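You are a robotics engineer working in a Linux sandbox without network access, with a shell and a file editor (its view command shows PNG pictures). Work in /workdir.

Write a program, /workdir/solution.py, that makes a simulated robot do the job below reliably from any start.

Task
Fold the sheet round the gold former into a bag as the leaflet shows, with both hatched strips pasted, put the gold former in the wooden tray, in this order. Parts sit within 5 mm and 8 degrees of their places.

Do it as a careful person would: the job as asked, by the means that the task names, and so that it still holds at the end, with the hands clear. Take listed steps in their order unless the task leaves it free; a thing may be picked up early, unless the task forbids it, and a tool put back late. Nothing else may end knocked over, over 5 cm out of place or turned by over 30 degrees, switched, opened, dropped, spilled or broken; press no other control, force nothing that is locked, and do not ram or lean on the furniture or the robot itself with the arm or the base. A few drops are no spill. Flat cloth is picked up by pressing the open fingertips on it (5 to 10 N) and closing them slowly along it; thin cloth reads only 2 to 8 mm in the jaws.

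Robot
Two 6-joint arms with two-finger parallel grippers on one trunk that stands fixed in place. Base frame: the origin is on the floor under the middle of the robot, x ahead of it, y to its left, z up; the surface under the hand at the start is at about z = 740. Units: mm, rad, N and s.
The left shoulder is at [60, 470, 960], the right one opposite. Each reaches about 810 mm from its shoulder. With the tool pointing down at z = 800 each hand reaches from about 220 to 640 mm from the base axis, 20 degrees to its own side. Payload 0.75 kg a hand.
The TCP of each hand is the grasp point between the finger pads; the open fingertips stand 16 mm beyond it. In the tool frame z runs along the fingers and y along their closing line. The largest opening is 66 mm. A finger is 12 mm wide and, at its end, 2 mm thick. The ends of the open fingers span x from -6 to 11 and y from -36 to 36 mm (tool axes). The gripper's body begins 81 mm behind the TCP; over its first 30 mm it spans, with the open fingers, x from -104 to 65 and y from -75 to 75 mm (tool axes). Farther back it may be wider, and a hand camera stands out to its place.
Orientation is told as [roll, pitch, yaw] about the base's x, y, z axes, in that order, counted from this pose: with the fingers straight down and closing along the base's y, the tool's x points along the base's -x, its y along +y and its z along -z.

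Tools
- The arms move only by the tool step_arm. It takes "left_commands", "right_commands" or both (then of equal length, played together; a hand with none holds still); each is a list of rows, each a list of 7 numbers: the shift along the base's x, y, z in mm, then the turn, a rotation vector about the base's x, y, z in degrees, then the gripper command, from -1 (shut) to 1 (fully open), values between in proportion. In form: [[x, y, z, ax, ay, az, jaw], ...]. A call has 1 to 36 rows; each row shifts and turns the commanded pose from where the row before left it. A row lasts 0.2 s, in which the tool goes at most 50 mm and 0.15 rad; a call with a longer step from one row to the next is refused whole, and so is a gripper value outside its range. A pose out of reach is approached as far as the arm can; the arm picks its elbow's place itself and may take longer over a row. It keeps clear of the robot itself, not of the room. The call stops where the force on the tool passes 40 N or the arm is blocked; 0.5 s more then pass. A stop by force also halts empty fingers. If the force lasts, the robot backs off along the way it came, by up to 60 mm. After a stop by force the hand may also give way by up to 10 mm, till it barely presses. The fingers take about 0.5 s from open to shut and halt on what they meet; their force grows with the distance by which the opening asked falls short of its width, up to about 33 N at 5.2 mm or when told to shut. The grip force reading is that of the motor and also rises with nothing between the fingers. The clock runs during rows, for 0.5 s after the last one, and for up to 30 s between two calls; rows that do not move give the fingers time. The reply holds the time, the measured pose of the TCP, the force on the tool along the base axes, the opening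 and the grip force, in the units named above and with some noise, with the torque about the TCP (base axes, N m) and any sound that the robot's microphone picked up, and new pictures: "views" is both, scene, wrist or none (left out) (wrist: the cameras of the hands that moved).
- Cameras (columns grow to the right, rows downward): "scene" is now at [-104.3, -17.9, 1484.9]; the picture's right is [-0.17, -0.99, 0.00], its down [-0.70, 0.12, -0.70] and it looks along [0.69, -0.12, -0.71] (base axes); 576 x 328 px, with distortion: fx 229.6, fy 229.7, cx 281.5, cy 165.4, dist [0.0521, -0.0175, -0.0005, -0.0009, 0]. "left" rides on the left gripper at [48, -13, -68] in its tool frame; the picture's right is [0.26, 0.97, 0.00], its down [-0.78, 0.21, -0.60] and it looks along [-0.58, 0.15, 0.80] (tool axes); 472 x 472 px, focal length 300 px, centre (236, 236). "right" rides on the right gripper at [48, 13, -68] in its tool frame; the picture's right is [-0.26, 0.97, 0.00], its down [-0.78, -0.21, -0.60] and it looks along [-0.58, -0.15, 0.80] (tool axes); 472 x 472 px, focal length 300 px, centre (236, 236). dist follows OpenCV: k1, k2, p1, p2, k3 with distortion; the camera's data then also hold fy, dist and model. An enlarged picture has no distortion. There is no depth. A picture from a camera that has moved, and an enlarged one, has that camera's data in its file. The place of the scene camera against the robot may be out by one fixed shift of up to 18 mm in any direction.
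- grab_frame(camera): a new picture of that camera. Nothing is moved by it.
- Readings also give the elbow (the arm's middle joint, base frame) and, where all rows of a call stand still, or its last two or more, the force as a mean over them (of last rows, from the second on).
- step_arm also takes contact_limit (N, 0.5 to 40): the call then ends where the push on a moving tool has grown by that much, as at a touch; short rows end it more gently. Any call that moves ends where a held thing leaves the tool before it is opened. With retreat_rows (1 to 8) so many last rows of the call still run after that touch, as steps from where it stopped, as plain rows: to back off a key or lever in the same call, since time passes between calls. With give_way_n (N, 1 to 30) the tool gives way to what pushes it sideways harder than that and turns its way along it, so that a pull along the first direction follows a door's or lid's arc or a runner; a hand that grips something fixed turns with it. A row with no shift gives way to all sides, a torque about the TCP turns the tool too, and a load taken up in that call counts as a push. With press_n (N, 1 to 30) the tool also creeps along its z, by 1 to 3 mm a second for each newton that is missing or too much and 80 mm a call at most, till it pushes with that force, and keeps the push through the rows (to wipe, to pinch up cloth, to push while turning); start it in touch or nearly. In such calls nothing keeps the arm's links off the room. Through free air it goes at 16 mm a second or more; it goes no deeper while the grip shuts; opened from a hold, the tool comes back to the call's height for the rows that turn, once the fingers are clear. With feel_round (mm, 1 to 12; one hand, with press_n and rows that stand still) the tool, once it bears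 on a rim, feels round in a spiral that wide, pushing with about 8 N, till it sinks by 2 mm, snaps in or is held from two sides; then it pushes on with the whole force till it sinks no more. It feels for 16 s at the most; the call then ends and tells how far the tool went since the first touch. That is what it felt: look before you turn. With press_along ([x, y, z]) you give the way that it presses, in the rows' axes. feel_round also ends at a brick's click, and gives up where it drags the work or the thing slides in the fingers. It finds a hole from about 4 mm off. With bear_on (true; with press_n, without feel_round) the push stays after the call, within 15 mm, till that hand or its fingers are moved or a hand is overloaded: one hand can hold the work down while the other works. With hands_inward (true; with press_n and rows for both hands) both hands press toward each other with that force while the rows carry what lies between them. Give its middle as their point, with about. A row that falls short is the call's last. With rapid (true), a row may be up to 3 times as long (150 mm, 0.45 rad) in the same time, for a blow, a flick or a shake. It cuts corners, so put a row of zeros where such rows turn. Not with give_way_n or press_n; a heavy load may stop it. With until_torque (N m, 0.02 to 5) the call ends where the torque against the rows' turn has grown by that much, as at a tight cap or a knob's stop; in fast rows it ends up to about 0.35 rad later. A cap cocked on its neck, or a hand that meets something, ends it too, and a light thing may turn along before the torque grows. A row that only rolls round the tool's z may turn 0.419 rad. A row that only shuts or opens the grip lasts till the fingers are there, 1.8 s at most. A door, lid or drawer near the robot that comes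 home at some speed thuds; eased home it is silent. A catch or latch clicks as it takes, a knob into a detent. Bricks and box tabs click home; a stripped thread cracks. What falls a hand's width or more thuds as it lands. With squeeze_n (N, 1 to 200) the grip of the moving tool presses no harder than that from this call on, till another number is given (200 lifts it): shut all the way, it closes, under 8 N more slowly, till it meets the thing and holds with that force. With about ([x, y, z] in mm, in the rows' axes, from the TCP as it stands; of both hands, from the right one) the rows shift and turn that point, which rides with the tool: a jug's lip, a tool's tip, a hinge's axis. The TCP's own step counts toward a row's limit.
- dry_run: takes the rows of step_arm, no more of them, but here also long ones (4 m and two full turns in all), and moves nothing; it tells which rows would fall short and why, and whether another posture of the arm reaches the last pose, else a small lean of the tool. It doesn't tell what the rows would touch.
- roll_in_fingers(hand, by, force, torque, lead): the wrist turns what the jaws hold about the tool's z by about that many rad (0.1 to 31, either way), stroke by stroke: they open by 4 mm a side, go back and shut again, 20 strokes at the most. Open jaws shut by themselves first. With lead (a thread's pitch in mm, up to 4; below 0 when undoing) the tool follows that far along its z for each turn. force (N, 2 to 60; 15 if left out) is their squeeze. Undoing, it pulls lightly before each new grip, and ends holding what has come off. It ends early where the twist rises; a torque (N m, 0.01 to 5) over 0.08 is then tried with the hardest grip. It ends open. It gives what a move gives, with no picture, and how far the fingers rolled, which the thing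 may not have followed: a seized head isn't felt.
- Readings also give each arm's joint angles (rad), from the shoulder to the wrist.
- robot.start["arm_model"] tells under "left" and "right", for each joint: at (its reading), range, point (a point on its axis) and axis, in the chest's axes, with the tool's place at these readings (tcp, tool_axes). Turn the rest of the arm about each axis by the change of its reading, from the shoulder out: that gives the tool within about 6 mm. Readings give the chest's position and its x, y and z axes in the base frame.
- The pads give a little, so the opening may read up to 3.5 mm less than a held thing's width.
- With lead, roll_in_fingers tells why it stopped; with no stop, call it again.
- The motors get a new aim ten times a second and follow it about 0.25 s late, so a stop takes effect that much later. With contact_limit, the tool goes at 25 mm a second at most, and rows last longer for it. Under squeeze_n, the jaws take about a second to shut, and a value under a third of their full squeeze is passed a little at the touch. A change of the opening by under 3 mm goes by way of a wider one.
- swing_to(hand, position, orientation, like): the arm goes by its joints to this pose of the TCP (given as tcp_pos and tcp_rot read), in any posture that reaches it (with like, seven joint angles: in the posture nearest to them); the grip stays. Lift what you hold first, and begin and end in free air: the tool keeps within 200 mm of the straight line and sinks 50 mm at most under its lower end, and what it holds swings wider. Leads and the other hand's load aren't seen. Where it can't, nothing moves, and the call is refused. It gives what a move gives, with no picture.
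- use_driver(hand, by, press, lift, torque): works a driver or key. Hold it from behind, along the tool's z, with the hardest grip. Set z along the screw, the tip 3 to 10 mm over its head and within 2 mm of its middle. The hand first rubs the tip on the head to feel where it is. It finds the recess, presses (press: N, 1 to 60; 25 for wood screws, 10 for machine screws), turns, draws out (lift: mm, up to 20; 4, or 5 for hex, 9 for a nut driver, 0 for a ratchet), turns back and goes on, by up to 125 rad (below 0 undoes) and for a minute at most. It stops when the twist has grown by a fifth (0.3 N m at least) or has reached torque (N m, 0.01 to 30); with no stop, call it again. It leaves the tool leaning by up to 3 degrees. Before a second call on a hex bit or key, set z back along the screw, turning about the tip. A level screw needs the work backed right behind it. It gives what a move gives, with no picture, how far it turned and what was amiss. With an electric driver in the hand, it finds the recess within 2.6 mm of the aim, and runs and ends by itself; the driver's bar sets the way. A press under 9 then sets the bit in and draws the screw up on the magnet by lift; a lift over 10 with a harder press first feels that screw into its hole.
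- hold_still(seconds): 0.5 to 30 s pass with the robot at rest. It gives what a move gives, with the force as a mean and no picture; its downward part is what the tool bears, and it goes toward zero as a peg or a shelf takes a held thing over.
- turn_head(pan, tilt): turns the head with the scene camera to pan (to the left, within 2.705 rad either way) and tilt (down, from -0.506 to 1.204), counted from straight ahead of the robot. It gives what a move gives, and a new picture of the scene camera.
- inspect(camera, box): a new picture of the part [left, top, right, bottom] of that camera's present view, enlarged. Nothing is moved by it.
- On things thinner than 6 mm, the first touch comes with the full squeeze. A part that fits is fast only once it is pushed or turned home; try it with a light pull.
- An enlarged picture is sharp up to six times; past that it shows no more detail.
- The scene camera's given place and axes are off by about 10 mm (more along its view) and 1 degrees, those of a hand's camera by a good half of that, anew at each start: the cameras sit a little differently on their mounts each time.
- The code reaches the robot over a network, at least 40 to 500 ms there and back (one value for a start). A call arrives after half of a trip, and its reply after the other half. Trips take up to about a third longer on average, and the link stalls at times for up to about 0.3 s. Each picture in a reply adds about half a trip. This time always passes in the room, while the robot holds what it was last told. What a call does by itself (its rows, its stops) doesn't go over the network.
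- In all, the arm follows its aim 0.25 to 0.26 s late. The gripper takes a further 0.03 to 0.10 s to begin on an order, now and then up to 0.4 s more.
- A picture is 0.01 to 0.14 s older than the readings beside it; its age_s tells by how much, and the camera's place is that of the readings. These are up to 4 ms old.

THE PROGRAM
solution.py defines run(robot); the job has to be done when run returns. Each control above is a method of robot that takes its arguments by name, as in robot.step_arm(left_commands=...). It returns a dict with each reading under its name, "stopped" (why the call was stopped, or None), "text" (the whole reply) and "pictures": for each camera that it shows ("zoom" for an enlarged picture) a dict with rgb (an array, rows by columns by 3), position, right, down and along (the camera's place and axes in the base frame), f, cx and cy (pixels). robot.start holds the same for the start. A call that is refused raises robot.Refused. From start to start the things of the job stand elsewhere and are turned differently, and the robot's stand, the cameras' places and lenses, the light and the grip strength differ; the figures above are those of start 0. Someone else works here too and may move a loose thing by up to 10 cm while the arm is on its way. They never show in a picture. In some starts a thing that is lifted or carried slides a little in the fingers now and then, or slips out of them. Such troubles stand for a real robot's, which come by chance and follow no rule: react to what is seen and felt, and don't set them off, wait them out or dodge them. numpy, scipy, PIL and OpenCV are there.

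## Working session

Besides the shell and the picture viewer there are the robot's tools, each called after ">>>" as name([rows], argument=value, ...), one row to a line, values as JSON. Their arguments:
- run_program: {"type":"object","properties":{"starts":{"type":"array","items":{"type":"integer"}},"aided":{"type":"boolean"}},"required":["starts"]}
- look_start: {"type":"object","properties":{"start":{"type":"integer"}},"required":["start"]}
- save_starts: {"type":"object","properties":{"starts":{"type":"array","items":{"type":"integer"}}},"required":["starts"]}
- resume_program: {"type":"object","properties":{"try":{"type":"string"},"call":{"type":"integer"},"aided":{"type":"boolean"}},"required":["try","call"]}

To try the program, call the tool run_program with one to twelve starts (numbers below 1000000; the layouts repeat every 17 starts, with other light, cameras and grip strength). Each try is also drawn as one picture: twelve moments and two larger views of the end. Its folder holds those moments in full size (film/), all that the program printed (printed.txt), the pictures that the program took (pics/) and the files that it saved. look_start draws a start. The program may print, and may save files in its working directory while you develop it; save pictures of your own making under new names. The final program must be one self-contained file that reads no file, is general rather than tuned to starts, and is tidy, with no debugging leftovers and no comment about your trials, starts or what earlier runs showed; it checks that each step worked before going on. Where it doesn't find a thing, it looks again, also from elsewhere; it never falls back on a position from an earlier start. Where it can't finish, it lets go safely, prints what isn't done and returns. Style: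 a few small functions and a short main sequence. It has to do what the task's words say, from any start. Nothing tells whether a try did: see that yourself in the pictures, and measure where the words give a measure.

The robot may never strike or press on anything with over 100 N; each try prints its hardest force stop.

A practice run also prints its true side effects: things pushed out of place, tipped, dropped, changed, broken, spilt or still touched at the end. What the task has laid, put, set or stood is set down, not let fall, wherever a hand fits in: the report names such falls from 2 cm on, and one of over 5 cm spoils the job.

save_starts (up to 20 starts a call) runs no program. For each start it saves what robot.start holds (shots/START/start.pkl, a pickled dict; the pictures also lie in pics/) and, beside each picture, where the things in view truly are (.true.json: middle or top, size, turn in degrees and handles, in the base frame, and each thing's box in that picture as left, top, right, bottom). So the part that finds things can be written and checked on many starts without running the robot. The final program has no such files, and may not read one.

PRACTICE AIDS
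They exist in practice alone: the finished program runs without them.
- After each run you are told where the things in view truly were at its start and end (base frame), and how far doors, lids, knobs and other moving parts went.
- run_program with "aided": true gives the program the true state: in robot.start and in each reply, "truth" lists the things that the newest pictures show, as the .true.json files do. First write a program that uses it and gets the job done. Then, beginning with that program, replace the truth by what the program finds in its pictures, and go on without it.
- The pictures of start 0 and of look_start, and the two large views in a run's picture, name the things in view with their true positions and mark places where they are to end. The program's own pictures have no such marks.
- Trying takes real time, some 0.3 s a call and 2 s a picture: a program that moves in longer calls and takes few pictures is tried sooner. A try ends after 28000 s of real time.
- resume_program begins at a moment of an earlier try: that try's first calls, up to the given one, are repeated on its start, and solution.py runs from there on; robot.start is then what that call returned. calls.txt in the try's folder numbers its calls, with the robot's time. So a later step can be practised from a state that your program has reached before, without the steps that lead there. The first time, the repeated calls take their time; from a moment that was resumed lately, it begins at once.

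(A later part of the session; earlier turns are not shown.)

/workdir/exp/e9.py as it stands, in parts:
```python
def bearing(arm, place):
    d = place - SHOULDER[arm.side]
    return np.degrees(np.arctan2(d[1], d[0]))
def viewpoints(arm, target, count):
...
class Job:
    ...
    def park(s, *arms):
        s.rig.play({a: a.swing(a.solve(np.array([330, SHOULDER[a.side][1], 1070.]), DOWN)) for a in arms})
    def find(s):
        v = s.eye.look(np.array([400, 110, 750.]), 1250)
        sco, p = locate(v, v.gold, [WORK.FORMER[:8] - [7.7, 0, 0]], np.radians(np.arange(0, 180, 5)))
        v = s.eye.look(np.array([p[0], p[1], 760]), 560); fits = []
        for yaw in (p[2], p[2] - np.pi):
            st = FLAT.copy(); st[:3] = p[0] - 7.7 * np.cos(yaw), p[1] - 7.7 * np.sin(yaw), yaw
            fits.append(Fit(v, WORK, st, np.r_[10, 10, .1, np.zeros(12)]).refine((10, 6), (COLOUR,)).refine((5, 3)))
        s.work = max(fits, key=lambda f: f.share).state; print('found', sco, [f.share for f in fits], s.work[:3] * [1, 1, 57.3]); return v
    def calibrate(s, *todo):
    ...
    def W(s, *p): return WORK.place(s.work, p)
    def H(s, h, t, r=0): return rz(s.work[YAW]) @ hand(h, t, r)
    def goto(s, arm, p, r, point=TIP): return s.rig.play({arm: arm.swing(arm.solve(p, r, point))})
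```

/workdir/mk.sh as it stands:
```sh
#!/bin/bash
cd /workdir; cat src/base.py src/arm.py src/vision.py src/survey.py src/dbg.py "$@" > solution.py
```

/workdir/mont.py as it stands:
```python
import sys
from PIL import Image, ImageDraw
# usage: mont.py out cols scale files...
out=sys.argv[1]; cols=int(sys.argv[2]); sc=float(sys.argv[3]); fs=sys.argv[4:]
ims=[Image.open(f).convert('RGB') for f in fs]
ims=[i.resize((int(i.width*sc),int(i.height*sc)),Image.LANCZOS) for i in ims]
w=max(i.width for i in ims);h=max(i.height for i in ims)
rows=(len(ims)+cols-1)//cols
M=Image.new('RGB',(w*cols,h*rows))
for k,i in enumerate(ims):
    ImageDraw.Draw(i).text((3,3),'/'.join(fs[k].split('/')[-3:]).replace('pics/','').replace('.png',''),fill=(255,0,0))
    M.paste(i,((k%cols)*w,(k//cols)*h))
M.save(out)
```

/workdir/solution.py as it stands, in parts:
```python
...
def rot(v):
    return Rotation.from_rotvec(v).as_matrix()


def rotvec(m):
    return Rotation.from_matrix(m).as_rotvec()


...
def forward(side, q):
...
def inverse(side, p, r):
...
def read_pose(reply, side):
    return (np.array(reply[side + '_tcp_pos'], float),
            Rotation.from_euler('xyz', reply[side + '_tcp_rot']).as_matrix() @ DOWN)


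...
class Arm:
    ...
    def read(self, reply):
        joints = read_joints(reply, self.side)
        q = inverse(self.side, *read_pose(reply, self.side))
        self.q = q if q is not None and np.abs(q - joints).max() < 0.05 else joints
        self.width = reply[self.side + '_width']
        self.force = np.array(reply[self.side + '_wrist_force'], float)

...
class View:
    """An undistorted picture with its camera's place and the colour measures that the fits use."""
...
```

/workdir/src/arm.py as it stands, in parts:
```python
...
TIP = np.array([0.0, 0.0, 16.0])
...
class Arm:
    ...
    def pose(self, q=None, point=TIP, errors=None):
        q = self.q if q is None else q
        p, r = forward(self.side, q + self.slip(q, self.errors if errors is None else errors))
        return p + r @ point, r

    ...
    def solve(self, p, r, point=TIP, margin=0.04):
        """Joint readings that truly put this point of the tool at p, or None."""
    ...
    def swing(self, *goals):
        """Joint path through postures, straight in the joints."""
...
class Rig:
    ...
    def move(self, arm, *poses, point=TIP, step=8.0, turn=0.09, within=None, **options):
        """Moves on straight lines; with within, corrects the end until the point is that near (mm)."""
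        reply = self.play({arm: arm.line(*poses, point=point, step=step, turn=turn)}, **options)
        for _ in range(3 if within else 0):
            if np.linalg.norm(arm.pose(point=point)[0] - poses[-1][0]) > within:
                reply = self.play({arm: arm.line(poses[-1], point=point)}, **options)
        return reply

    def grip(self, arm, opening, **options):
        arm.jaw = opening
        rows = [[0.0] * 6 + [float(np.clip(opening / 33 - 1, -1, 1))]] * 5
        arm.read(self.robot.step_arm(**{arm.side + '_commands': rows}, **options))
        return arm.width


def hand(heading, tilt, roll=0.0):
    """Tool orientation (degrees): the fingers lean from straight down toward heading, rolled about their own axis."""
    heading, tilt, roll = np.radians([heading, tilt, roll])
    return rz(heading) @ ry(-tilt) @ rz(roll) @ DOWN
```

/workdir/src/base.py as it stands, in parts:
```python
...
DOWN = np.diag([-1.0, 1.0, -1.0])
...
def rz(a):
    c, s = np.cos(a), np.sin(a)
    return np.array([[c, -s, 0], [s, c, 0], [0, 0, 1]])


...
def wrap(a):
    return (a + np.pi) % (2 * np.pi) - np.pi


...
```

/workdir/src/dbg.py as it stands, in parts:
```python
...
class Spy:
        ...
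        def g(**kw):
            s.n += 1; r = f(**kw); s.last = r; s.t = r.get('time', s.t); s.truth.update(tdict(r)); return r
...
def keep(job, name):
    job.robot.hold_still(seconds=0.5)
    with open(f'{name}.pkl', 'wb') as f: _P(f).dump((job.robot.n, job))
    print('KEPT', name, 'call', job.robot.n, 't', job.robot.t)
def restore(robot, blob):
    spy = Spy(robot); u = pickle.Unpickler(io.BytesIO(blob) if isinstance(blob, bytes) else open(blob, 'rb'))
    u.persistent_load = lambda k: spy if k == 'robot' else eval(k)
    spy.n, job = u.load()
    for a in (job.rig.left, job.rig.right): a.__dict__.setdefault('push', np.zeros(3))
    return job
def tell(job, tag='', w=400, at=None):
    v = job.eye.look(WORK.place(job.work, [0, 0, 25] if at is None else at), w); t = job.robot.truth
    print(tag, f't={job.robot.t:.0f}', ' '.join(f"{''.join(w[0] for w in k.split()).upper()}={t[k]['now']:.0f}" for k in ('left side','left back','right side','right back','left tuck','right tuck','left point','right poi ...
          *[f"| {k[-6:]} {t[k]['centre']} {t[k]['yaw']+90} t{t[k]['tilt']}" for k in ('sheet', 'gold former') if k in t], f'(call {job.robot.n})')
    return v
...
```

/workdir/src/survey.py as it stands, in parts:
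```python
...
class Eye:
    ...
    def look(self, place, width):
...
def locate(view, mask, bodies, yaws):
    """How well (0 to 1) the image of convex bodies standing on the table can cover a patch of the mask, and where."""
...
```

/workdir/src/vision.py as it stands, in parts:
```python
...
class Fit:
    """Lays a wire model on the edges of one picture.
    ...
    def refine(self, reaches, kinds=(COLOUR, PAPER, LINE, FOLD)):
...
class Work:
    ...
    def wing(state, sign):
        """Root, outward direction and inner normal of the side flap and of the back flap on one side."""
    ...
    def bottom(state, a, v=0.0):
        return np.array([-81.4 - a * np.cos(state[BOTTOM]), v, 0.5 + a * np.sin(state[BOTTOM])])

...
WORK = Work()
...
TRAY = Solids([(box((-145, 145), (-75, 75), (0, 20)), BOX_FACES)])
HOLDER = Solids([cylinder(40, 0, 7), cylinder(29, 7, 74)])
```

>>> resume_program(try="013_start0", call=14, aided=true)

```text
start 0: the program ran to its end; ended at 106 s after 24 calls; force stops 0; side effects: none; picture: runs/016_start0/film.png
truly, at the start (base frame, mm): white scored sheet middle [352.0, 237.0, 740.0], turned -88.0 degrees; gold former middle [386.0, 238.0, 765.0], turned -88.0 degrees; tray top [466.0, -188.0, 745.0], turned -100.0 degrees; white scored sheet right point flap middle [262.0, 106.0, 759.0], turned to -0.0 degrees (shut 90.0, open 0.0); white scored sheet right back flap middle [358.0, 108.0, 760.0], turned to 6.4 degrees (shut 90.0, open 0.0); paste bottle middle [430.0, 430.0, 821.0], turned -90.0 degrees; white scored sheet right tuck flap middle [263.0, 158.0, 746.0], turned to -0.0 degrees (shut 90.0, open 0.0); white scored sheet right side flap middle [357.0, 162.0, 746.0], turned to 11.4 degrees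 (shut 90.0, open 0.0); white scored sheet left back flap middle [348.0, 365.0, 760.0], turned to 6.4 degrees (shut 90.0, open 0.0); white scored sheet left point flap middle [251.0, 359.0, 759.0], turned to -0.0 degrees (shut 90.0, open 0.0); white scored sheet left side flap middle [351.0, 311.0, 745.0], turned to 11.4 degrees (shut 90.0, open 0.0); white scored sheet left tuck flap middle [257.0, 307.0, 745.0], turned to -0.0 degrees (shut 90.0, open 0.0); white scored sheet bottom flap middle [250.0, 233.0, 748.0], turned to 19.9 degrees (shut 90.0, open 0.0); wooden tray middle [466.0, -188.0, 750.0], turned -100.0 degrees
truly, at the end (base frame, mm): white scored sheet middle [416.0, 78.0, 740.0], turned -85.0 degrees; gold former middle [450.0, 79.0, 765.0], turned -84.0 degrees; tray top [466.0, -188.0, 745.0], turned -100.0 degrees; white scored sheet left back flap middle [404.0, 207.0, 748.0], turned to 4.1 degrees (shut 90.0, open 0.0); white scored sheet left side flap middle [410.0, 152.0, 742.0], turned to 4.0 degrees (shut 90.0, open 0.0); white scored sheet left point flap middle [308.0, 196.0, 748.0], turned to 0.4 degrees (shut 90.0, open 0.0); white scored sheet left tuck flap middle [317.0, 143.0, 742.0], turned to 0.2 degrees (shut 90.0, open 0.0); white scored sheet bottom flap middle [314.0, 68.0, 748.0], turned to 19.9 degrees (shut 90.0, open 0.0); white scored sheet right side flap middle [424.0, 3.0, 746.0], turned to 11.5 degrees (shut 90.0, open 0.0); white scored sheet right tuck flap middle [331.0, -6.0, 746.0], turned to -0.0 degrees (shut 90.0, open 0.0); paste bottle middle [430.0, 430.0, 821.0], turned -90.0 degrees; white scored sheet right back flap middle [429.0, -51.0, 760.0], turned to 6.4 degrees (shut 90.0, open 0.0); white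 scored sheet right point flap middle [333.0, -58.0, 759.0], turned to -0.0 degrees (shut 90.0, open 0.0); leaflet middle [763.0, 179.0, 873.0], turned -92.0 degrees; wooden tray middle [466.0, -188.0, 750.0], turned -100.0 degrees
truly, parts that move: white scored sheet right point flap turns from 90 (shut) to 0 (open) degrees: -0 at the start, -0 to -0 on the way, -0 at the end; white scored sheet right back flap turns from 90 (shut) to 0 (open) degrees: 6.4 at the start, 6.4 to 6.4 on the way, 6.4 at the end; white scored sheet right tuck flap turns from 90 (shut) to 0 (open) degrees: -0 at the start, -0 to -0 on the way, -0 at the end; white scored sheet right side flap turns from 90 (shut) to 0 (open) degrees: 11.4 at the start, 8.6 to 12.2 on the way, 11.5 at the end; white scored sheet left back flap turns from 90 (shut) to 0 (open) degrees: 6.4 at the start, 0 to 8.7 on the way, 4.1 at the end; white scored sheet left point flap turns from 90 (shut) to 0 (open) degrees: -0 at the start, -0 to 0.4 on the way, 0.4 at the end; white scored sheet left side flap turns from 90 (shut) to 0 (open) degrees: 11.4 at the start, -0.1 to 11.4 on the way, 4 at the end; white scored sheet left tuck flap turns from 90 (shut) to 0 (open) degrees: -0 at the start, -0 to 0.2 on the way, 0.2 at the end
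0 [-0.6  0.   1.4] [-9.4  3.8 12. ] [ 1.  -2.5 12.2 -3.6  3.4 10.8]
5 [-0.  -0.5  1.5] [-5.   2.5  4. ] [-0.6  9.1  7.5 -1.2 -2.1  8.9]
12 [ 0.2 -0.7  1.4] [-1.6  0.5  9.7] [-1.2  0.7  2.5  0.5 -3.1  5.7]
pressed t=79 LS=-0 LB=9 RS=11 RB=6 LT=0 RT=-0 LP=-0 RP=-0 B=20 | sheet [353.0, 236.0, 740.0] 2.0 t0 | former [387.0, 238.0, 765.0] 2.0 t0 (call 24)
[1.7 3.6 0.9] [-7.  12.3 17.8] [-11.7 -16.7  12.7 -14.1  -5.6  24.2]
(352, 180, 2) t=82 LS=-0 LB=7 RS=12 RB=6 LT=0 RT=-0 LP=-0 RP=-0 B=20 | sheet [360.0, 182.0, 740.0] 3.0 t0 | former [393.0, 183.0, 765.0] 3.0 t0 (call 26)
[-3.4 -2.9  1.1] [-15.    5.1  19.8] [  9.8 -21.3  19.6   3.9 -14.8   4.3]
(400, 180, 2) t=85 LS=-0 LB=7 RS=12 RB=6 LT=0 RT=-0 LP=-0 RP=-0 B=20 | sheet [399.0, 174.0, 740.0] 1.0 t0 | former [433.0, 174.0, 765.0] 1.0 t0 (call 28)
[4.1 4.6 0.9] [-4.1 11.9 16. ] [-17.6 -17.1  11.1  -8.7  -8.9  -4.3]
(370, 120, 2) t=88 LS=-0 LB=7 RS=12 RB=6 LT=0 RT=-0 LP=-0 RP=-0 B=20 | sheet [378.0, 124.0, 740.0] 1.0 t0 | former [411.0, 124.0, 765.0] 1.0 t0 (call 30)
[-0.3  0.8  1.6] [ 3.5 -0.7  1.2] [-4.8 18.4 -4.6 -4.3  2.3  0.9]
(370, 120, 40) t=92 LS=0 LB=7 RS=9 RB=6 LT=0 RT=-0 LP=-0 RP=-0 B=20 | sheet [362.0, 107.0, 740.0] 22.0 t0 | former [395.0, 118.0, 765.0] 23.0 t0 (call 32)
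[-1.3  2.   1.2] [-11.8  10.8  17.1] [ -0.7 -21.   16.1  -1.4  -5.6  20.2]
(370, 120, -30) t=99 LS=-0 LB=1 RS=11 RB=6 LT=0 RT=-0 LP=-0 RP=-0 B=20 | sheet [420.0, 79.0, 741.0] 1.0 t0 | former [455.0, 78.0, 765.0] 2.0 t0 (call 34)
[1.7 1.7 1.4] [10.8 -5.7  2.9] [ -9.7  19.8  -4.1  -4.   -4.6 -14.8]
(390, 110, 0) t=102 LS=-0 LB=0 RS=12 RB=6 LT=0 RT=-0 LP=0 RP=-0 B=20 | sheet [416.0, 78.0, 740.0] 5.0 t0 | former [451.0, 79.0, 765.0] 6.0 t0 (call 36)
 t=106 LS=4 LB=4 RS=12 RB=6 LT=0 RT=-0 LP=0 RP=-0 B=20 | sheet [416.0, 78.0, 740.0] 5.0 t0 | former [450.0, 79.0, 765.0] 6.0 t0 (call 38)
```

```bash
cd /workdir; cat > exp/r.py <<'EOF'
def run(robot):
    j = restore(robot, '/workdir/runs/013_start0/cal.pkl'); g = j.rig; L = j.L
    def rel(tag):
        j.eye.look(j.W(0,0,25),700); t=j.robot.truth; s,f=t['sheet'],t['gold former']
        print(tag,s['centre'],s['yaw']+90,'rel',rz(-np.radians(s['yaw']+90))@(np.array(f['centre'])-s['centre']),f['yaw']-s['yaw'],f['tilt'],t['left side']['now'],t['right side']['now'],L.force)
    # push the former's side with the two fingertips
    j.goto(L, j.W(0, 80, 170), j.H(-90, 0)); g.move(L, (j.W(10, 75, 35), j.H(-90, 0))); g.move(L, (j.W(10, 0, 35), j.H(-90, 0)),step=4); g.move(L, (j.W(10, 15, 100), j.H(-90, 0))); rel('pushed')
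    j.park(L); j.find()
    j.goto(L, j.W(120, 0, 150), j.H(0, 0)); g.move(L, (j.W(120, 0, 60), j.H(0, 0))); g.move(L, (j.W(120, 0, 14), j.H(0, 0)))
    print('width', g.grip(L, 0)); rel('gripped'); P=TIP+[120,0,0]
    g.move(L,(j.W(0,0,14+1),j.H(0,2.5)),point=P,free=False); rel('tilted')
    for x, y, yaw in ((352, 130, 2), (410, 130, 2), (370, 110, 2), (370, 110, 40), (370, 110, -30), (390, 110, 0)):
        j.work[:3] = x, y, np.radians(yaw)
        g.move(L, (j.W(0, 0, 15), j.H(0, 2.5)), point=P, step=6, turn=0.05, free=False); print(L.pose()[0] - j.W(120, 0, 14),end=' '); rel(f'{x,y,yaw}')
    g.grip(L, 66); g.move(L, (j.W(122, 0, 100), j.H(0, 0))); rel('end')
EOF
./mk.sh exp/e9.py exp/r.py
```

```text
(no output)
```

>>> resume_program(try="013_start0", call=14, aided=true)

```text
start 0: the program ran to its end; ended at 126 s after 30 calls; force stops 0; side effects: none; picture: runs/017_start0/film.png
truly, at the start (base frame, mm): white scored sheet middle [352.0, 237.0, 740.0], turned -88.0 degrees; gold former middle [386.0, 238.0, 765.0], turned -88.0 degrees; tray top [466.0, -188.0, 745.0], turned -100.0 degrees; white scored sheet right point flap middle [262.0, 106.0, 759.0], turned to -0.0 degrees (shut 90.0, open 0.0); white scored sheet right back flap middle [358.0, 108.0, 760.0], turned to 6.4 degrees (shut 90.0, open 0.0); paste bottle middle [430.0, 430.0, 821.0], turned -90.0 degrees; white scored sheet right tuck flap middle [263.0, 158.0, 746.0], turned to -0.0 degrees (shut 90.0, open 0.0); white scored sheet right side flap middle [357.0, 162.0, 746.0], turned to 11.4 degrees (shut 90.0, open 0.0); white scored sheet left back flap middle [348.0, 365.0, 760.0], turned to 6.4 degrees (shut 90.0, open 0.0); white scored sheet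 left point flap middle [251.0, 359.0, 759.0], turned to -0.0 degrees (shut 90.0, open 0.0); white scored sheet left side flap middle [351.0, 311.0, 745.0], turned to 11.4 degrees (shut 90.0, open 0.0); white scored sheet left tuck flap middle [257.0, 307.0, 745.0], turned to -0.0 degrees (shut 90.0, open 0.0); white scored sheet bottom flap middle [250.0, 233.0, 748.0], turned to 19.9 degrees (shut 90.0, open 0.0); wooden tray middle [466.0, -188.0, 750.0], turned -100.0 degrees
truly, at the end (base frame, mm): white scored sheet middle [377.0, 110.0, 740.0], turned -101.0 degrees; gold former middle [425.0, 107.0, 765.0], turned -91.0 degrees; tray top [466.0, -188.0, 745.0], turned -100.0 degrees; white scored sheet left side flap middle [392.0, 183.0, 742.0], turned to 3.3 degrees (shut 90.0, open 0.0); white scored sheet right side flap middle [364.0, 35.0, 742.0], turned to 3.0 degrees (shut 90.0, open 0.0); white scored sheet left back flap middle [402.0, 237.0, 748.0], turned to 6.4 degrees (shut 90.0, open 0.0); white scored sheet right back flap middle [354.0, -19.0, 748.0], turned to 6.4 degrees (shut 90.0, open 0.0); leaflet middle [763.0, 179.0, 873.0], turned -92.0 degrees; white scored sheet left tuck flap middle [300.0, 201.0, 742.0], turned to -0.0 degrees (shut 90.0, open 0.0); white scored sheet bottom flap middle [276.0, 129.0, 747.0], turned to 16.5 degrees (shut 90.0, open 0.0); white scored sheet right tuck flap middle [272.0, 53.0, 742.0], turned to -0.0 degrees (shut 90.0, open 0.0); white scored sheet left point flap middle [307.0, 253.0, 748.0], turned to -0.0 degrees (shut 90.0, open 0.0); white scored sheet right point flap middle [259.0, 0.0, 748.0], turned to -0.0 degrees (shut 90.0, open 0.0); wooden tray middle [466.0, -188.0, 750.0],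 turned -100.0 degrees; paste bottle middle [430.0, 430.0, 821.0], turned -90.0 degrees; finished printed bag middle [810.0, -180.0, 820.0], turned -98.0 degrees
truly, parts that move: white scored sheet right point flap turns from 90 (shut) to 0 (open) degrees: -0 at the start, -0 to -0 on the way, -0 at the end; white scored sheet right back flap turns from 90 (shut) to 0 (open) degrees: 6.4 at the start, 6.4 to 6.4 on the way, 6.4 at the end; white scored sheet right tuck flap turns from 90 (shut) to 0 (open) degrees: -0 at the start, -0 to -0 on the way, -0 at the end; white scored sheet right side flap turns from 90 (shut) to 0 (open) degrees: 11.4 at the start, 2.5 to 11.7 on the way, 3 at the end; white scored sheet left back flap turns from 90 (shut) to 0 (open) degrees: 6.4 at the start, 6.4 to 6.4 on the way, 6.4 at the end; white scored sheet left point flap turns from 90 (shut) to 0 (open) degrees: -0 at the start, -0 to -0 on the way, -0 at the end; white scored sheet left side flap turns from 90 (shut) to 0 (open) degrees: 11.4 at the start, 3 to 11.7 on the way, 3.3 at the end; white scored sheet left tuck flap turns from 90 (shut) to 0 (open) degrees: -0 at the start, -0 to -0 on the way, -0 at the end
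pushed [355.0, 179.0, 740.0] 3.0 rel [34.  -0.8 25. ] -1.0 0 11.6 11.7 [-1.5  1.1 -2.5]
found 0.8905509847918225 [np.float64(0.9351851851851852), np.float64(0.5100502512562815)] [352.1 181.    3.1]
width 27.5
gripped [356.0, 179.0, 740.0] 3.0 rel [33.  -0.7 25. ] -1.0 0 11.6 11.7 [-3.2  1.6  0.7]
tilted [356.0, 178.0, 740.0] 3.0 rel [33.  -0.7 27. ] -1.0 1 11.6 11.7 [ 1.8 -1.4 -2.5]
[0.7 0.2 4.5] (352, 130, 2) [351.0, 135.0, 740.0] 5.0 rel [ 37.2 -10.3  27. ] -4.0 1 11.6 11.0 [-5.2  5.5 -1.5]
[-0.7  1.   4.6] (410, 130, 2) [398.0, 132.0, 740.0] 9.0 rel [ 45.8 -11.3  28. ] -8.0 1 11.7 10.6 [-11.1   8.   -3.6]
[1.3 0.3 3.2] (370, 110, 2) [362.0, 114.0, 740.0] 8.0 rel [ 43.7 -12.2  26. ] -7.0 1 11.3 5.7 [ 12.2 -10.5  -1.2]
[ 0.9 -1.6  3.7] (370, 110, 40) [371.0, 101.0, 740.0] 31.0 rel [37.4  7.9 27. ] 8.0 0 9.5 7.3 [ 4.2 -3.6 -1.9]
[-0.1  0.6  3.1] (370, 110, -30) [373.0, 110.0, 740.0] -17.0 rel [ 32.3 -10.   26. ] -14.0 0 3.4 4.7 [ 11.3 -12.   -1.8]
[-0.4  0.1  1.8] (390, 110, 0) [377.0, 110.0, 740.0] -11.0 rel [47.7  6.2 26. ] 10.0 0 3.1 2.7 [ 0.5  0.2 -3.1]
end [377.0, 110.0, 740.0] -11.0 rel [47.7  6.2 25. ] 10.0 0 3.3 3.0 [ 2.4 -2.1  1.4]
```

```bash
cd /workdir; cat > exp/r.py <<'EOF'
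def run(robot):
    j = restore(robot, '/workdir/runs/013_start0/cal.pkl'); g = j.rig; L = j.L
    def rel(tag):
        old=j.work.copy(); j.park(L); j.find(); t=j.robot.truth; s,f=t['sheet'],t['gold former']
        d=rz(-old[2])@np.r_[j.work[:2]-old[:2],0]; a=wrap(j.work[2]-old[2]); icr=np.linalg.solve(np.eye(2)-rz(a)[:2,:2],d[:2])
        print('##',tag,s['centre'],s['yaw']+90,'moved',d[:2],round(np.degrees(a),1),'icr',icr,'rel',rz(-np.radians(s['yaw']+90))@(np.array(f['centre'])-s['centre']),f['yaw']-s['yaw'],f['tilt'],t['left side']['now'],t['right side']['now'])
    j.goto(L, j.W(0, 80, 170), j.H(-90, 0)); g.move(L, (j.W(10, 75, 35), j.H(-90, 0))); g.move(L, (j.W(10, -50, 35), j.H(-90, 0)),step=5); g.move(L, (j.W(10, -35, 100), j.H(-90, 0))); rel('side')
    j.goto(L, j.W(-80, 0, 130), j.H(0, 0)); g.move(L, (j.W(-92, 0, 70), j.H(0, 0)),(j.W(-92, 0, 35), j.H(0, 0))); g.move(L, (j.W(-15, 0, 35), j.H(0, 0)),step=5); g.move(L, (j.W(-25, 0, 100), j.H(0, 0))); rel('rear')
    j.goto(L, j.W(110, 0, 130), j.H(0, 0)); g.move(L, (j.W(115, 0, 35), j.H(0, 0))); g.move(L, (j.W(70, 0, 35), j.H(0, 0)),step=5); g.move(L, (j.W(80, 0, 100), j.H(0, 0))); rel('front')
    def arc(u,v,icr,ang,tag):
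        L.jaw=0; c=np.array([icr,0,0]); R=j.H(0,0); p=np.array([u,v,30.]); o=np.array([0,np.sign(v)*8,0])
        j.goto(L,j.W(*(p+o+100*Z)),R); g.move(L,(j.W(*(p+o)),R))
        g.move(L,*[(j.W(*(c+rz(a)@(p-c))),rz(a)@R) for a in np.radians(np.linspace(0,ang,8))],step=6); a=np.radians(ang)
        g.move(L,(j.W(*(c+rz(a)@(p+o-c))),rz(a)@R),(j.W(*(c+rz(a)@(p+o-c)+100*Z)),rz(a)@R)); rel(tag)
    arc(133,-24,-65,35,'handle'); arc(-64,59,120,25,'rearcorner'); arc(133,-24,-65,35,'handle'); arc(-64,59,120,25,'rearcorner')
    arc(133,24,-65,-35,'handle'); arc(-64,-59,120,-25,'rearcorner'); arc(133,24,-65,-35,'handle'); arc(-64,-59,120,-25,'rearcorner')
    L.jaw=66; j.calibrate((j.R, 8), (L, 4)); tell(j); keep(j, 'posed')
EOF
./mk.sh exp/e9.py exp/r.py
```

```text
(no output)
```

>>> resume_program(try="013_start0", call=14, aided=true)

```text
start 0: the program crashed; ended at 276 s after 59 calls; force stops 0; side effects: none; picture: runs/018_start0/film.png
truly, at the start (base frame, mm): white scored sheet middle [352.0, 237.0, 740.0], turned -88.0 degrees; gold former middle [386.0, 238.0, 765.0], turned -88.0 degrees; tray top [466.0, -188.0, 745.0], turned -100.0 degrees; white scored sheet right point flap middle [262.0, 106.0, 759.0], turned to -0.0 degrees (shut 90.0, open 0.0); white scored sheet right back flap middle [358.0, 108.0, 760.0], turned to 6.4 degrees (shut 90.0, open 0.0); paste bottle middle [430.0, 430.0, 821.0], turned -90.0 degrees; white scored sheet right tuck flap middle [263.0, 158.0, 746.0], turned to -0.0 degrees (shut 90.0, open 0.0); white scored sheet right side flap middle [357.0, 162.0, 746.0], turned to 11.4 degrees (shut 90.0, open 0.0); white scored sheet left back flap middle [348.0, 365.0, 760.0], turned to 6.4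 degrees (shut 90.0, open 0.0); white scored sheet left point flap middle [251.0, 359.0, 759.0], turned to -0.0 degrees (shut 90.0, open 0.0); white scored sheet left side flap middle [351.0, 311.0, 745.0], turned to 11.4 degrees (shut 90.0, open 0.0); white scored sheet left tuck flap middle [257.0, 307.0, 745.0], turned to -0.0 degrees (shut 90.0, open 0.0); white scored sheet bottom flap middle [250.0, 233.0, 748.0], turned to 19.9 degrees (shut 90.0, open 0.0); wooden tray middle [466.0, -188.0, 750.0], turned -100.0 degrees
truly, at the end (base frame, mm): white scored sheet middle [471.0, 164.0, 740.0], turned -1.0 degrees; gold former middle [471.0, 198.0, 765.0], turned 0.0 degrees; tray top [466.0, -188.0, 745.0], turned -100.0 degrees; paste bottle middle [430.0, 430.0, 821.0], turned -90.0 degrees; white scored sheet left back flap middle [343.0, 167.0, 761.0], turned to 6.4 degrees (shut 90.0, open 0.0)
truly, parts that move: white scored sheet right point flap turns from 90 (shut) to 0 (open) degrees: -0 at the start, -0 to -0 on the way, -0 at the end; white scored sheet right back flap turns from 90 (shut) to 0 (open) degrees: 6.4 at the start, 6.4 to 6.4 on the way, 6.4 at the end; white scored sheet right tuck flap turns from 90 (shut) to 0 (open) degrees: -0 at the start, -0 to -0 on the way, -0 at the end; white scored sheet right side flap turns from 90 (shut) to 0 (open) degrees: 11.4 at the start, 11.4 to 12.3 on the way, 12.3 at the end; white scored sheet left back flap turns from 90 (shut) to 0 (open) degrees: 6.4 at the start, 6.4 to 6.4 on the way, 6.4 at the end; white scored sheet left point flap turns from 90 (shut) to 0 (open) degrees: -0 at the start, -0 to -0 on the way, -0 at the end; white scored sheet left side flap turns from 90 (shut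) to 0 (open) degrees: 11.4 at the start, 11.4 to 12.4 on the way, 12.4 at the end; white scored sheet left tuck flap turns from 90 (shut) to 0 (open) degrees: -0 at the start, -0 to -0 on the way, -0 at the end
.  -0.2 25. ] 0.0 0 11.7 11.8
found 0.9017003188097769 [np.float64(0.8954545454545455), np.float64(0.4278481012658228)] [391.3 135.3   3.4]
## front [394.0, 133.0, 740.0] 3.0 moved [-35.6   0.4] 0.3 icr [  -90.7 -6092.6] rel [34.  -0.8 25. ] 0.0 0 11.8 11.9
found 0.8651599796851194 [np.float64(0.9377880184331797), np.float64(0.4641975308641975)] [379.6 167.4  38.3]
## handle [383.0, 164.0, 740.0] 38.0 moved [-9.7 32.8] 34.9 icr [-57.   1.] rel [33.4  0.5 25. ] 0.0 0 12.0 12.1
found 0.8624260355029586 [np.float64(0.9172749391727494), np.float64(0.42462311557788945)] [418.2 136.   64.4]
## rearcorner [421.0, 133.0, 740.0] 64.0 moved [ 10.8 -48.6] 26.1 icr [110.4  -1. ] rel [33.5 -0.3 25. ] 0.0 0 12.0 12.1
found 0.9194885152735023 [np.float64(0.8219895287958116), np.float64(0.36175710594315247)] [392.7 140.7 100.8]
## handle [395.0, 138.0, 740.0] 100.0 moved [-6.7 25. ] 36.4 icr [-41.4   2.3] rel [33.5  0.2 25. ] 1.0 0 12.1 12.2
found 0.8979334677419355 [np.float64(0.8701657458563536), np.float64(0.3787878787878788)] [436.5 158.6 126.8]
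## rearcorner [439.0, 155.0, 740.0] 126.0 moved [  9.4 -46.3] 26.0 icr [105.1  -2.8] rel [33.6  0.3 25. ] 1.0 0 12.2 12.2
found 0.8957169459962756 [np.float64(0.7828282828282829), np.float64(0.4081081081081081)] [468.  167.9  89.8]
## handle [471.0, 164.0, 740.0] 89.0 moved [-11.5 -30.8] -37.0 icr [-51.7   1.7] rel [34.   0.6 25. ] 1.0 0 12.4 12.3
Traceback (most recent call last):
  File "solution.py", line 836, in run
    arc(133,24,-65,-35,'handle'); arc(-64,-59,120,-25,'rearcorner'); arc(133,24,-65,-35,'handle'); arc(-64,-59,120,-25,'rearcorner')
                                  ~~~^^^^^^^^^^^^^^^^^^^^^^^^^^^^^^
  File "solution.py", line 832, in arc
    j.goto(L,j.W(*(p+o+100*Z)),R); g.move(L,(j.W(*(p+o)),R))
    ~~~~~~^^^^^^^^^^^^^^^^^^^^^^^
  File "solution.py", line 820, in goto
    def goto(s, arm, p, r, point=TIP): return s.rig.play({arm: arm.swing(arm.solve(p, r, point))})
                                                               ~~~~~~~~~^^^^^^^^^^^^^^^^^^^^^^^^
  File "solution.py", line 181, in swing
    n = int(np.ceil(max(np.linalg.norm((q1 - q0) * [20, 20, 14, 9, 9, 8]), 1)))
                                        ~~~^~~~
TypeError: unsupported operand type(s) for -: 'NoneType' and 'float'
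```

```bash
cd /workdir && grep '##' runs/018_start0/printed.txt | head -3
```

```text
## side [359.0, 131.0, 740.0] 3.0 moved [   3.  -106.3] 0.5 icr [13359.1   328.5] rel [34.1  0.2 25. ] 0.0 0 11.6 11.7
## rear [429.0, 134.0, 740.0] 2.0 moved [70.4 -1. ] -0.3 icr [  -153.2 -13467.5] rel [34.  -0.2 25. ] 0.0 0 11.7 11.8
## front [394.0, 133.0, 740.0] 3.0 moved [-35.6   0.4] 0.3 icr [  -90.7 -6092.6] rel [34.  -0.8 25. ] 0.0 0 11.8 11.9
```

```bash
cd /workdir
cat >> exp/e9.py <<'EOF'
    def things(s):
        v = s.eye.look(np.array([400, 110, 750.]), 1250); out = []
        for model, yaws, w in ((HOLDER, [0], 300), (TRAY, np.radians(np.arange(-90, 90, 5)), 560)):
            sco, p = locate(v, v.wood, [model.points[b] for b, _ in model.bodies], yaws)
            f = Fit(s.eye.look(np.array([p[0], p[1], 780]), w), model, p, [12, 12, .1 * (model is TRAY)]).refine((20, 10, 5, 3)); print('thing', sco, p, f.state, f.share); out.append(f.state)
        s.holder, s.tray = out
    def paste(s, strips=('side', 'bottom')):
        g, L = s.rig, s.L; O = np.zeros(3); b = np.array([*s.holder[:2], 855.]); R = hand(bearing(L, b) - 10, 28); L.jaw = 66
        s.goto(L, b + 70 * Z, R, O); g.move(L, (b, R), point=O, step=6, within=1.5); print('bottle', g.grip(L, 0))
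        p, r = L.pose(point=O); N = (np.array([*s.holder[:2], 758.]) - p) @ r; N[1] = 0; home = p + r @ N
        g.move(L, (home + 105 * Z, r), point=N, free=False)
        _, (r2, a2, n2) = WORK.wing(s.work, -1); U = np.array([1., 0, 0])
        lines = {'side': [r2 + 50.6 * a2 + u * U for u in (72, -66)], 'bottom': [WORK.bottom(s.work, 31.5, v) for v in (-26, 26)]}
        for k in strips:
            a, c = (s.W(*p) for p in lines[k]); R2 = rz(np.radians(bearing(L, a) - bearing(L, b) + 10)) @ r
            g.move(L, (np.r_[a[:2], 860], R2), point=N, step=16); g.move(L, (a + 14 * Z, R2), point=N, within=1.5)
            g.move(L, (a - 2.5 * Z, R2), point=N, step=3, free=False); print(L.pose(point=N)[0] - a); tell(s, 'down')
            g.move(L, (c - 2.5 * Z, R2), point=N, step=5, free=False); print(L.pose(point=N)[0] - c); tell(s, 'drawn')
            g.move(L, (np.r_[c[:2], 860], R2), point=N)
        g.move(L, (home + 100 * Z, r), point=N, step=16); g.move(L, (home + 62 * Z, r), point=N, within=1.5); g.move(L, (home + 2 * Z, r), point=N, step=5, free=False)
        g.grip(L, 66); g.move(L, (b + 80 * Z, R), point=O); s.park(L); tell(s, 'pasted', 480)
EOF
cat > exp/r.py <<'EOF'
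def run(robot):
    j = restore(robot, '/workdir/runs/013_start0/cal.pkl'); g = j.rig; L = j.L
    j.goto(L, j.W(0, 80, 170), j.H(-90, 0)); g.move(L, (j.W(10, 75, 35), j.H(-90, 0))); g.move(L, (j.W(10, -80, 35), j.H(-90, 0)),step=6); g.move(L, (j.W(10, -65, 100), j.H(-90, 0))); j.park(L); j.find()
    j.goto(L, j.W(-80, 0, 130), j.H(0, 0)); g.move(L, (j.W(-92, 0, 70), j.H(0, 0)),(j.W(-92, 0, 35), j.H(0, 0))); g.move(L, (j.W(-52, 0, 35), j.H(0, 0)),step=5); g.move(L, (j.W(-62, 0, 100), j.H(0, 0))); j.park(L)
    j.calibrate((j.R, 8), (L, 4)); j.things(); tell(j); keep(j, 'posed')
    j.paste(); keep(j,'pasted')
EOF
./mk.sh exp/e9.py exp/r.py
```

```text
(no output)
```

>>> resume_program(try="013_start0", call=14, aided=true)

```text
start 0: the program crashed; ended at 261 s after 50 calls; force stops 0; side effects: none; picture: runs/019_start0/film.png
truly, at the start (base frame, mm): white scored sheet middle [352.0, 237.0, 740.0], turned -88.0 degrees; gold former middle [386.0, 238.0, 765.0], turned -88.0 degrees; tray top [466.0, -188.0, 745.0], turned -100.0 degrees; white scored sheet right point flap middle [262.0, 106.0, 759.0], turned to -0.0 degrees (shut 90.0, open 0.0); white scored sheet right back flap middle [358.0, 108.0, 760.0], turned to 6.4 degrees (shut 90.0, open 0.0); paste bottle middle [430.0, 430.0, 821.0], turned -90.0 degrees; white scored sheet right tuck flap middle [263.0, 158.0, 746.0], turned to -0.0 degrees (shut 90.0, open 0.0); white scored sheet right side flap middle [357.0, 162.0, 746.0], turned to 11.4 degrees (shut 90.0, open 0.0); white scored sheet left back flap middle [348.0, 365.0, 760.0], turned to 6.4 degrees (shut 90.0, open 0.0); white scored sheet left point flap middle [251.0, 359.0, 759.0], turned to -0.0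 degrees (shut 90.0, open 0.0); white scored sheet left side flap middle [351.0, 311.0, 745.0], turned to 11.4 degrees (shut 90.0, open 0.0); white scored sheet left tuck flap middle [257.0, 307.0, 745.0], turned to -0.0 degrees (shut 90.0, open 0.0); white scored sheet bottom flap middle [250.0, 233.0, 748.0], turned to 19.9 degrees (shut 90.0, open 0.0); wooden tray middle [466.0, -188.0, 750.0], turned -100.0 degrees
truly, at the end (base frame, mm): white scored sheet middle [389.0, 102.0, 740.0], turned -88.0 degrees; gold former middle [424.0, 102.0, 765.0], turned -88.0 degrees; tray top [466.0, -188.0, 745.0], turned -100.0 degrees; paste bottle middle [430.0, 430.0, 821.0], turned -90.0 degrees; white scored sheet left point flap middle [288.0, 224.0, 759.0], turned to -0.0 degrees (shut 90.0, open 0.0); white scored sheet left back flap middle [385.0, 230.0, 760.0], turned to 6.4 degrees (shut 90.0, open 0.0); white scored sheet left tuck flap middle [294.0, 173.0, 746.0], turned to -0.0 degrees (shut 90.0, open 0.0); white scored sheet left side flap middle [388.0, 177.0, 746.0], turned to 11.6 degrees (shut 90.0, open 0.0)
truly, parts that move: white scored sheet right point flap turns from 90 (shut) to 0 (open) degrees: -0 at the start, -0 to -0 on the way, -0 at the end; white scored sheet right back flap turns from 90 (shut) to 0 (open) degrees: 6.4 at the start, 6.4 to 6.4 on the way, 6.4 at the end; white scored sheet right tuck flap turns from 90 (shut) to 0 (open) degrees: -0 at the start, -0 to -0 on the way, -0 at the end; white scored sheet right side flap turns from 90 (shut) to 0 (open) degrees: 11.4 at the start, 11.4 to 11.8 on the way, 11.8 at the end; white scored sheet left back flap turns from 90 (shut) to 0 (open) degrees: 6.4 at the start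, 6.4 to 6.4 on the way, 6.4 at the end; white scored sheet left point flap turns from 90 (shut) to 0 (open) degrees: -0 at the start, -0 to -0 on the way, -0 at the end; white scored sheet left side flap turns from 90 (shut) to 0 (open) degrees: 11.4 at the start, 11.4 to 11.6 on the way, 11.6 at the end; white scored sheet left tuck flap turns from 90 (shut) to 0 (open) degrees: -0 at the start, -0 to -0 on the way, -0 at the end
found 0.9074944348256245 [np.float64(0.951276102088167), np.float64(0.5203045685279187)] [355.4 102.8   2.9]
found 0.9089473684210526 [np.float64(0.9136363636363637), np.float64(0.5051020408163265)] [386.7 104.5   2.8]
0.8 [ 5.4 -2.5  4.3] 0.72 [-11.1  -6.5  -3.9] 0.67 [ 3.9  1.5 -2.1] 0.69 [-2.5  4.4 -0. ] 0.72 [-0.4  1.1  1.2] 0.73 [-4.8 -1.2 -0.8] 0.65 [-0.   0.9 -1.3] 0.64 [-0.1  1.1  0. ] fingers 0.7737226277372263 [ 0.9 -0.  -2.3]
0.75 [-0.4  0.8 -0.6] 0.56 [-2.9  1.4 -1.6] 0.88 [-0.2  1.9 -0.6] 0.8 [-0.1 -0.6 -1.2] fingers 0.7430555555555556 [ 0.1 -0.1 -0.3]
station [384.3 103.4   2.6]
thing 0.666183924692252 [409.1 420.2   0. ] [422.5 431.8   0. ] 0.59
thing 0.940173953925717 [ 461.8 -189.9   -0.2] [ 461.5 -187.2   -0.2] 0.9444444444444444
 t=224 LS=12 LB=6 RS=12 RB=6 LT=-0 RT=-0 LP=-0 RP=-0 B=20 | sheet [389.0, 102.0, 740.0] 2.0 t0 | former [424.0, 102.0, 765.0] 2.0 t0 (call 55)
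KEPT posed call 56 t 225.7
bottle 0.0
Traceback (most recent call last):
  File "solution.py", line 847, in run
    j.paste(); keep(j,'pasted')
    ~~~~~~~^^
  File "solution.py", line 831, in paste
    g.move(L, (home + 105 * Z, r), point=N, free=False)
    ~~~~~~^^^^^^^^^^^^^^^^^^^^^^^^^^^^^^^^^^^^^^^^^^^^^
  File "solution.py", line 258, in move
    reply = self.play({arm: arm.line(*poses, point=point, step=step, turn=turn)}, **options)
                            ~~~~~~~~^^^^^^^^^^^^^^^^^^^^^^^^^^^^^^^^^^^^^^^^^^^
  File "solution.py", line 174, in line
    raise Trouble(f'the {self.side} arm does not reach {np.round(p0)}')
<run_path>.Trouble: the left arm does not reach [423. 289. 974.]
```

```bash
cd /workdir && ls runs/019_start0/film runs/019_start0/pics | grep -v json | tr '\n' ' '; tail -9 runs/019_start0/calls.txt; python -c "
import cv2,glob
print([cv2.imread(f).shape for f in sorted(glob.glob('runs/019_start0/film/*'))][-3:])"; python mont.py pics/m1.png 3 0.7 $(ls runs/019_start0/film/* | tail -3)
```

```text
runs/019_start0/film: 00_58s.png 01_75s.png 02_91s.png 03_98s.png 04_113s.png 05_132s.png 06_154s.png 07_179s.png 08_201s.png 09_212s.png 10_237s.png 11_261s.png  runs/019_start0/pics: 032_zoom.png 033_zoom.png 042_zoom.png 043_zoom.png 044_right.png 046_right.png 047_right.png 049_right.png 050_right.png 052_right.png 053_right.png 055_right.png 056_right.png 058_right.png 059_right.png 064_left.png 065_left.png 067_left.png 068_left.png 069_left.png 071_left.png 072_left.png 073_left.png 078_zoom.png 079_zoom.png 080_zoom.png 081_zoom.png 56 225.7 s hold_still
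57 230.5 s step_arm
58 236.7 s step_arm
59 242.7 s step_arm
60 247.3 s step_arm
61 251.7 s step_arm
62 256.9 s step_arm
63 259.0 s step_arm
64 261.0 s step_arm
[(400, 640, 3), (400, 640, 3), (400, 640, 3)]
```

View /workdir/pics/m1.png

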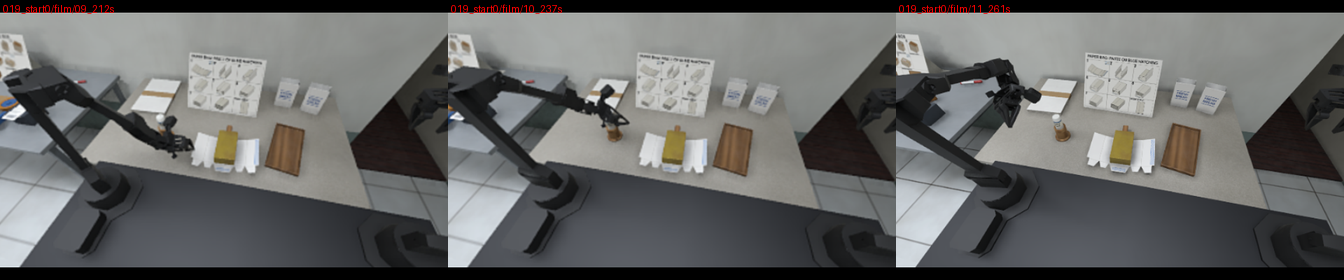

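```bash
cd /workdir && cat > off.py <<'EOF'
import re,sys,time,json
exec(open('solution.py').read())
class Fake:
    start={}; Refused=Exception
def load(p):
    d=json.load(open(p+'.json')); d['rgb']=cv2.imread(p+'.png')[...,::-1].copy(); return View(d)
EOF
cat > t.py <<'EOF'
exec(open('off.py').read())
j=restore(Fake,'runs/019_start0/posed.pkl'); L=j.L; b=np.array([*j.holder[:2],855.]); O=np.zeros(3)
for dz in (70,0,105): print(np.degrees(L.solve(b+dz*Z,hand(bearing(L,b)-10,28),O)))
for a in (L,j.R): print(a.lag*np.r_[[1]*3,[1e3]*15])
for a,s in ((L,1),(j.R,-1)):
  for v,z,t in ((150,11,42),(90,70,50),(28,55,62),(0,55,62)):
    q=inverse(a.side,j.W(0,s*v,z)-j.H(-90*s,t)@TIP,j.H(-90*s,t)); print(a.side,v,np.degrees(q))
EOF
python t.py; python - <<'EOF'
import json
for n in ('081_zoom',): print(json.load(open(f'/workdir/runs/019_start0/pics/{n}.json')))
EOF
```

```text
[  3.5  -7.1 130.   10.9  28.5 -25. ]
[  3.5   3.  135.5  22.8  13.7 -37.7]
[  3.5 -10.7 126.1   8.7  35.9 -22.3]
[   16.4    20.2    -9.2  -126.4   146.3 -1236.   -157.3   115.4  -127.6   416.2    42.1 -5827.3   -33.8    73.4   245.2   468.9   161.7    94.8]
[  0.2   1.5  12.3 -25.   -9.5   1.5   2.6   1.4  -4.5  -4.1  -1.5  -2.1  -0.1   0.5  -0.7   0.3  -3.   -1.6]
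left 150 [  13.1   30.5  126.8   79.4   40.9 -145.5]
left 90 [  19.6   24.8  124.7   83.8   45.5 -138.8]
left 28 [  25.2   35.6  119.9  102.9   53.3 -152.7]
left 0 [  29.2   36.8  116.6  105.3   51.1 -150.7]
right 150 [  39.6   42.3   97.9   72.7   34.  -114. ]
right 90 [  43.5   40.4   91.7   76.3   36.6 -109.7]
right 28 [  46.7   50.8   82.8   97.6   39.7 -125.6]
right 0 [  49.    53.8   76.1   94.8   37.6 -120.1]
{'position': [-112.8, 19.0, 1474.2], 'right': [0.1977, -0.9803, 0.0], 'down': [-0.7679, -0.1549, -0.6215], 'along': [0.6092, 0.1229, -0.7834], 'f': 1263.3, 'cx': 244.1, 'cy': 118.6, 'age_s': 0.034}
```

```bash
cd /workdir && cat > t.py <<'EOF'
exec(open('off.py').read())
j=restore(Fake,'runs/019_start0/posed.pkl'); L=j.L
for u,m in j.survey.sightings[-5:-1]: print(np.degrees(m.args[1]) if m.args[1] is not None else None)
print(np.degrees(viewpoints(L,j.W(0,0,35),4))); print(np.degrees(L.q), L.pose()[0],np.degrees(L.solve(np.array([330,470,1070.]),DOWN)))
j=restore(Fake,'runs/013_start0/cal.pkl'); print(j.L.lag*np.r_[[1]*3,[1e3]*15])
EOF
python t.py; sed -n 38,56p runs/019_start0/calls.txt | tr '\n' ';'
```

```text
None
[  75.7   15.1  120.9  -70.7   39.6 -158.3]
[  42.2    9.7  136.6   16.8   42.5 -100.5]
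[  34.6    5.   151.9  149.1   13.  -115.3]
[[  76.    15.   120.9  -70.8   39.7 -158.5]
 [  39.5    3.7  148.4  135.7   26.2  -87.7]
 [  58.3    2.8  155.  -151.2   32.6   81. ]
 [  33.4    4.1  142.8  122.1   20.1  122.1]]
[  8.2 -13.5 113.2  33.9  94.8 -31.6] [ 271.1  317.4 1046.5] [  0.9 -16.5 102.2  -1.6  92.4  -2.2]
[  1.1  -0.8   6.   11.8 -15.2   3.7   0.5  -1.8   3.7  -1.5  -3.9   4.   -0.3   0.7   2.8   0.4   0.9  -0.2]
38 162.3 s step_arm;39 168.2 s step_arm;40 174.0 s step_arm;41 179.0 s step_arm;42 183.9 s step_arm;43 188.8 s step_arm;44 192.2 s step_arm;45 196.8 s step_arm;46 201.0 s step_arm;47 205.4 s step_arm;48 206.5 s step_arm;49 211.9 s step_arm;50 218.3 s step_arm;51 223.9 s step_arm;52 224.0 s inspect;53 224.1 s inspect;54 224.4 s inspect;55 224.6 s inspect;56 225.7 s hold_still;
```

```bash
cd /workdir && cat > t.py <<'EOF'
exec(open('off.py').read())
j=restore(Fake,'runs/013_start0/cal.pkl'); L=j.L
L.aim=np.radians([76,15,120.9,-70.8,39.7,-158.5])
for q in L.swing(np.radians([39.5,3.7,148.4,135.7,26.2,-87.7]))[::5]: print(L.pose(q)[0],np.degrees(q))
EOF
python t.py
```

```text
[295.3 115.2 857. ] [  75.    14.7  121.6  -65.4   39.3 -156.6]
[262.3 170.  816.2] [  70.2   13.2  125.2  -38.2   37.6 -147.3]
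[217.1 194.2 795.4] [  65.4   11.7  128.9  -11.    35.8 -138. ]
[181.  189.9 794. ] [  60.6   10.2  132.5   16.1   34.  -128.7]
[169.6 168.9 806.7] [  55.8    8.8  136.1   43.3   32.2 -119.4]
[188.7 148.4 826.1] [  51.     7.3  139.7   70.5   30.5 -110.1]
[233.1 144.7 844.2] [  46.2    5.8  143.3   97.7   28.7 -100.7]
[288.6 168.1 855. ] [ 41.4   4.3 147.  124.8  26.9 -91.4]
```

```bash
cd /workdir; cat > exp/r.py <<'EOF'
def run(robot):
    j = restore(robot, '/workdir/runs/013_start0/cal.pkl'); g = j.rig; L = j.L; Rr=j.R
    def row(a,b): return [*(b[0]-a[0]).tolist(),*np.degrees(rotvec(b[1]@a[1].T)).tolist(),1]
    def probe(arm,tip,R,d,tag):
        here=(arm.sent[0]+arm.lag[:3],arm.sent[1]@rot(arm.lag[3:6])); p=np.array(tip,float)-R@TIP
        r=j.robot.dry_run(**{arm.side+'_commands':[row(here,(p+80*Z,R)),[0,0,-80,0,0,0,1]]+[[*d,0,0,0,1]]*34}); print(tag,tip,r['text'][:330].replace('\n',' '))
        return r
    r=probe(L,(330,150,760),hand(0,0),(-5,0,0),'vertical'); print(r.keys())
    probe(L,(330,150,750),hand(-50,55),(-5,0,0),'tilted')
    probe(L,(330,150,750),hand(-20,45),(-5,0,0),'tilted2')
    probe(L,(100,150,980),hand(-60,0),(0,0,-5),'ontop')
    def sw(arm,q):
        p,R=forward(arm.side,q); r=j.robot.swing_to(hand=arm.side,position=p.tolist(),orientation=Rotation.from_matrix(R@DOWN).as_euler('xyz').tolist(),like=np.insert(q,2,0).tolist()); arm.read(r); print('swing',(arm.q-q)*1e3,r['time'])
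        arm.read(j.robot.step_arm(**{arm.side+'_commands':[[0,0,0,0,0,0,1]]*3})); print('  still',(arm.q-q)*1e3)
        arm.sent=p,R; arm.aim=arm.q; arm.lag[:]=0
        P,R=arm.pose()
        for d in ([20,20,20],[-20,-20,20],[0,0,0]): g.move(arm,(P+d,R)); print('  move',arm.pose()[0]-P-d,arm.lag[:6]*[1,1,1,1e3,1e3,1e3])
    sw(Rr,Rr.solve(np.array([390,100,900.]),hand(90,55)))
    sw(L,L.solve(np.array([390,260,900.]),hand(-90,55)))
    probe(L,(390,230,900),hand(-90,55),(0,-5,0),'hands55')
    probe(L,(390,330,900),hand(-90,25),(0,-5,0),'hands25')
    print(read_pose(j.robot.hold_still(seconds=.5),'right')[0])
EOF
./mk.sh exp/e9.py exp/r.py
```

```text
(no output)
```

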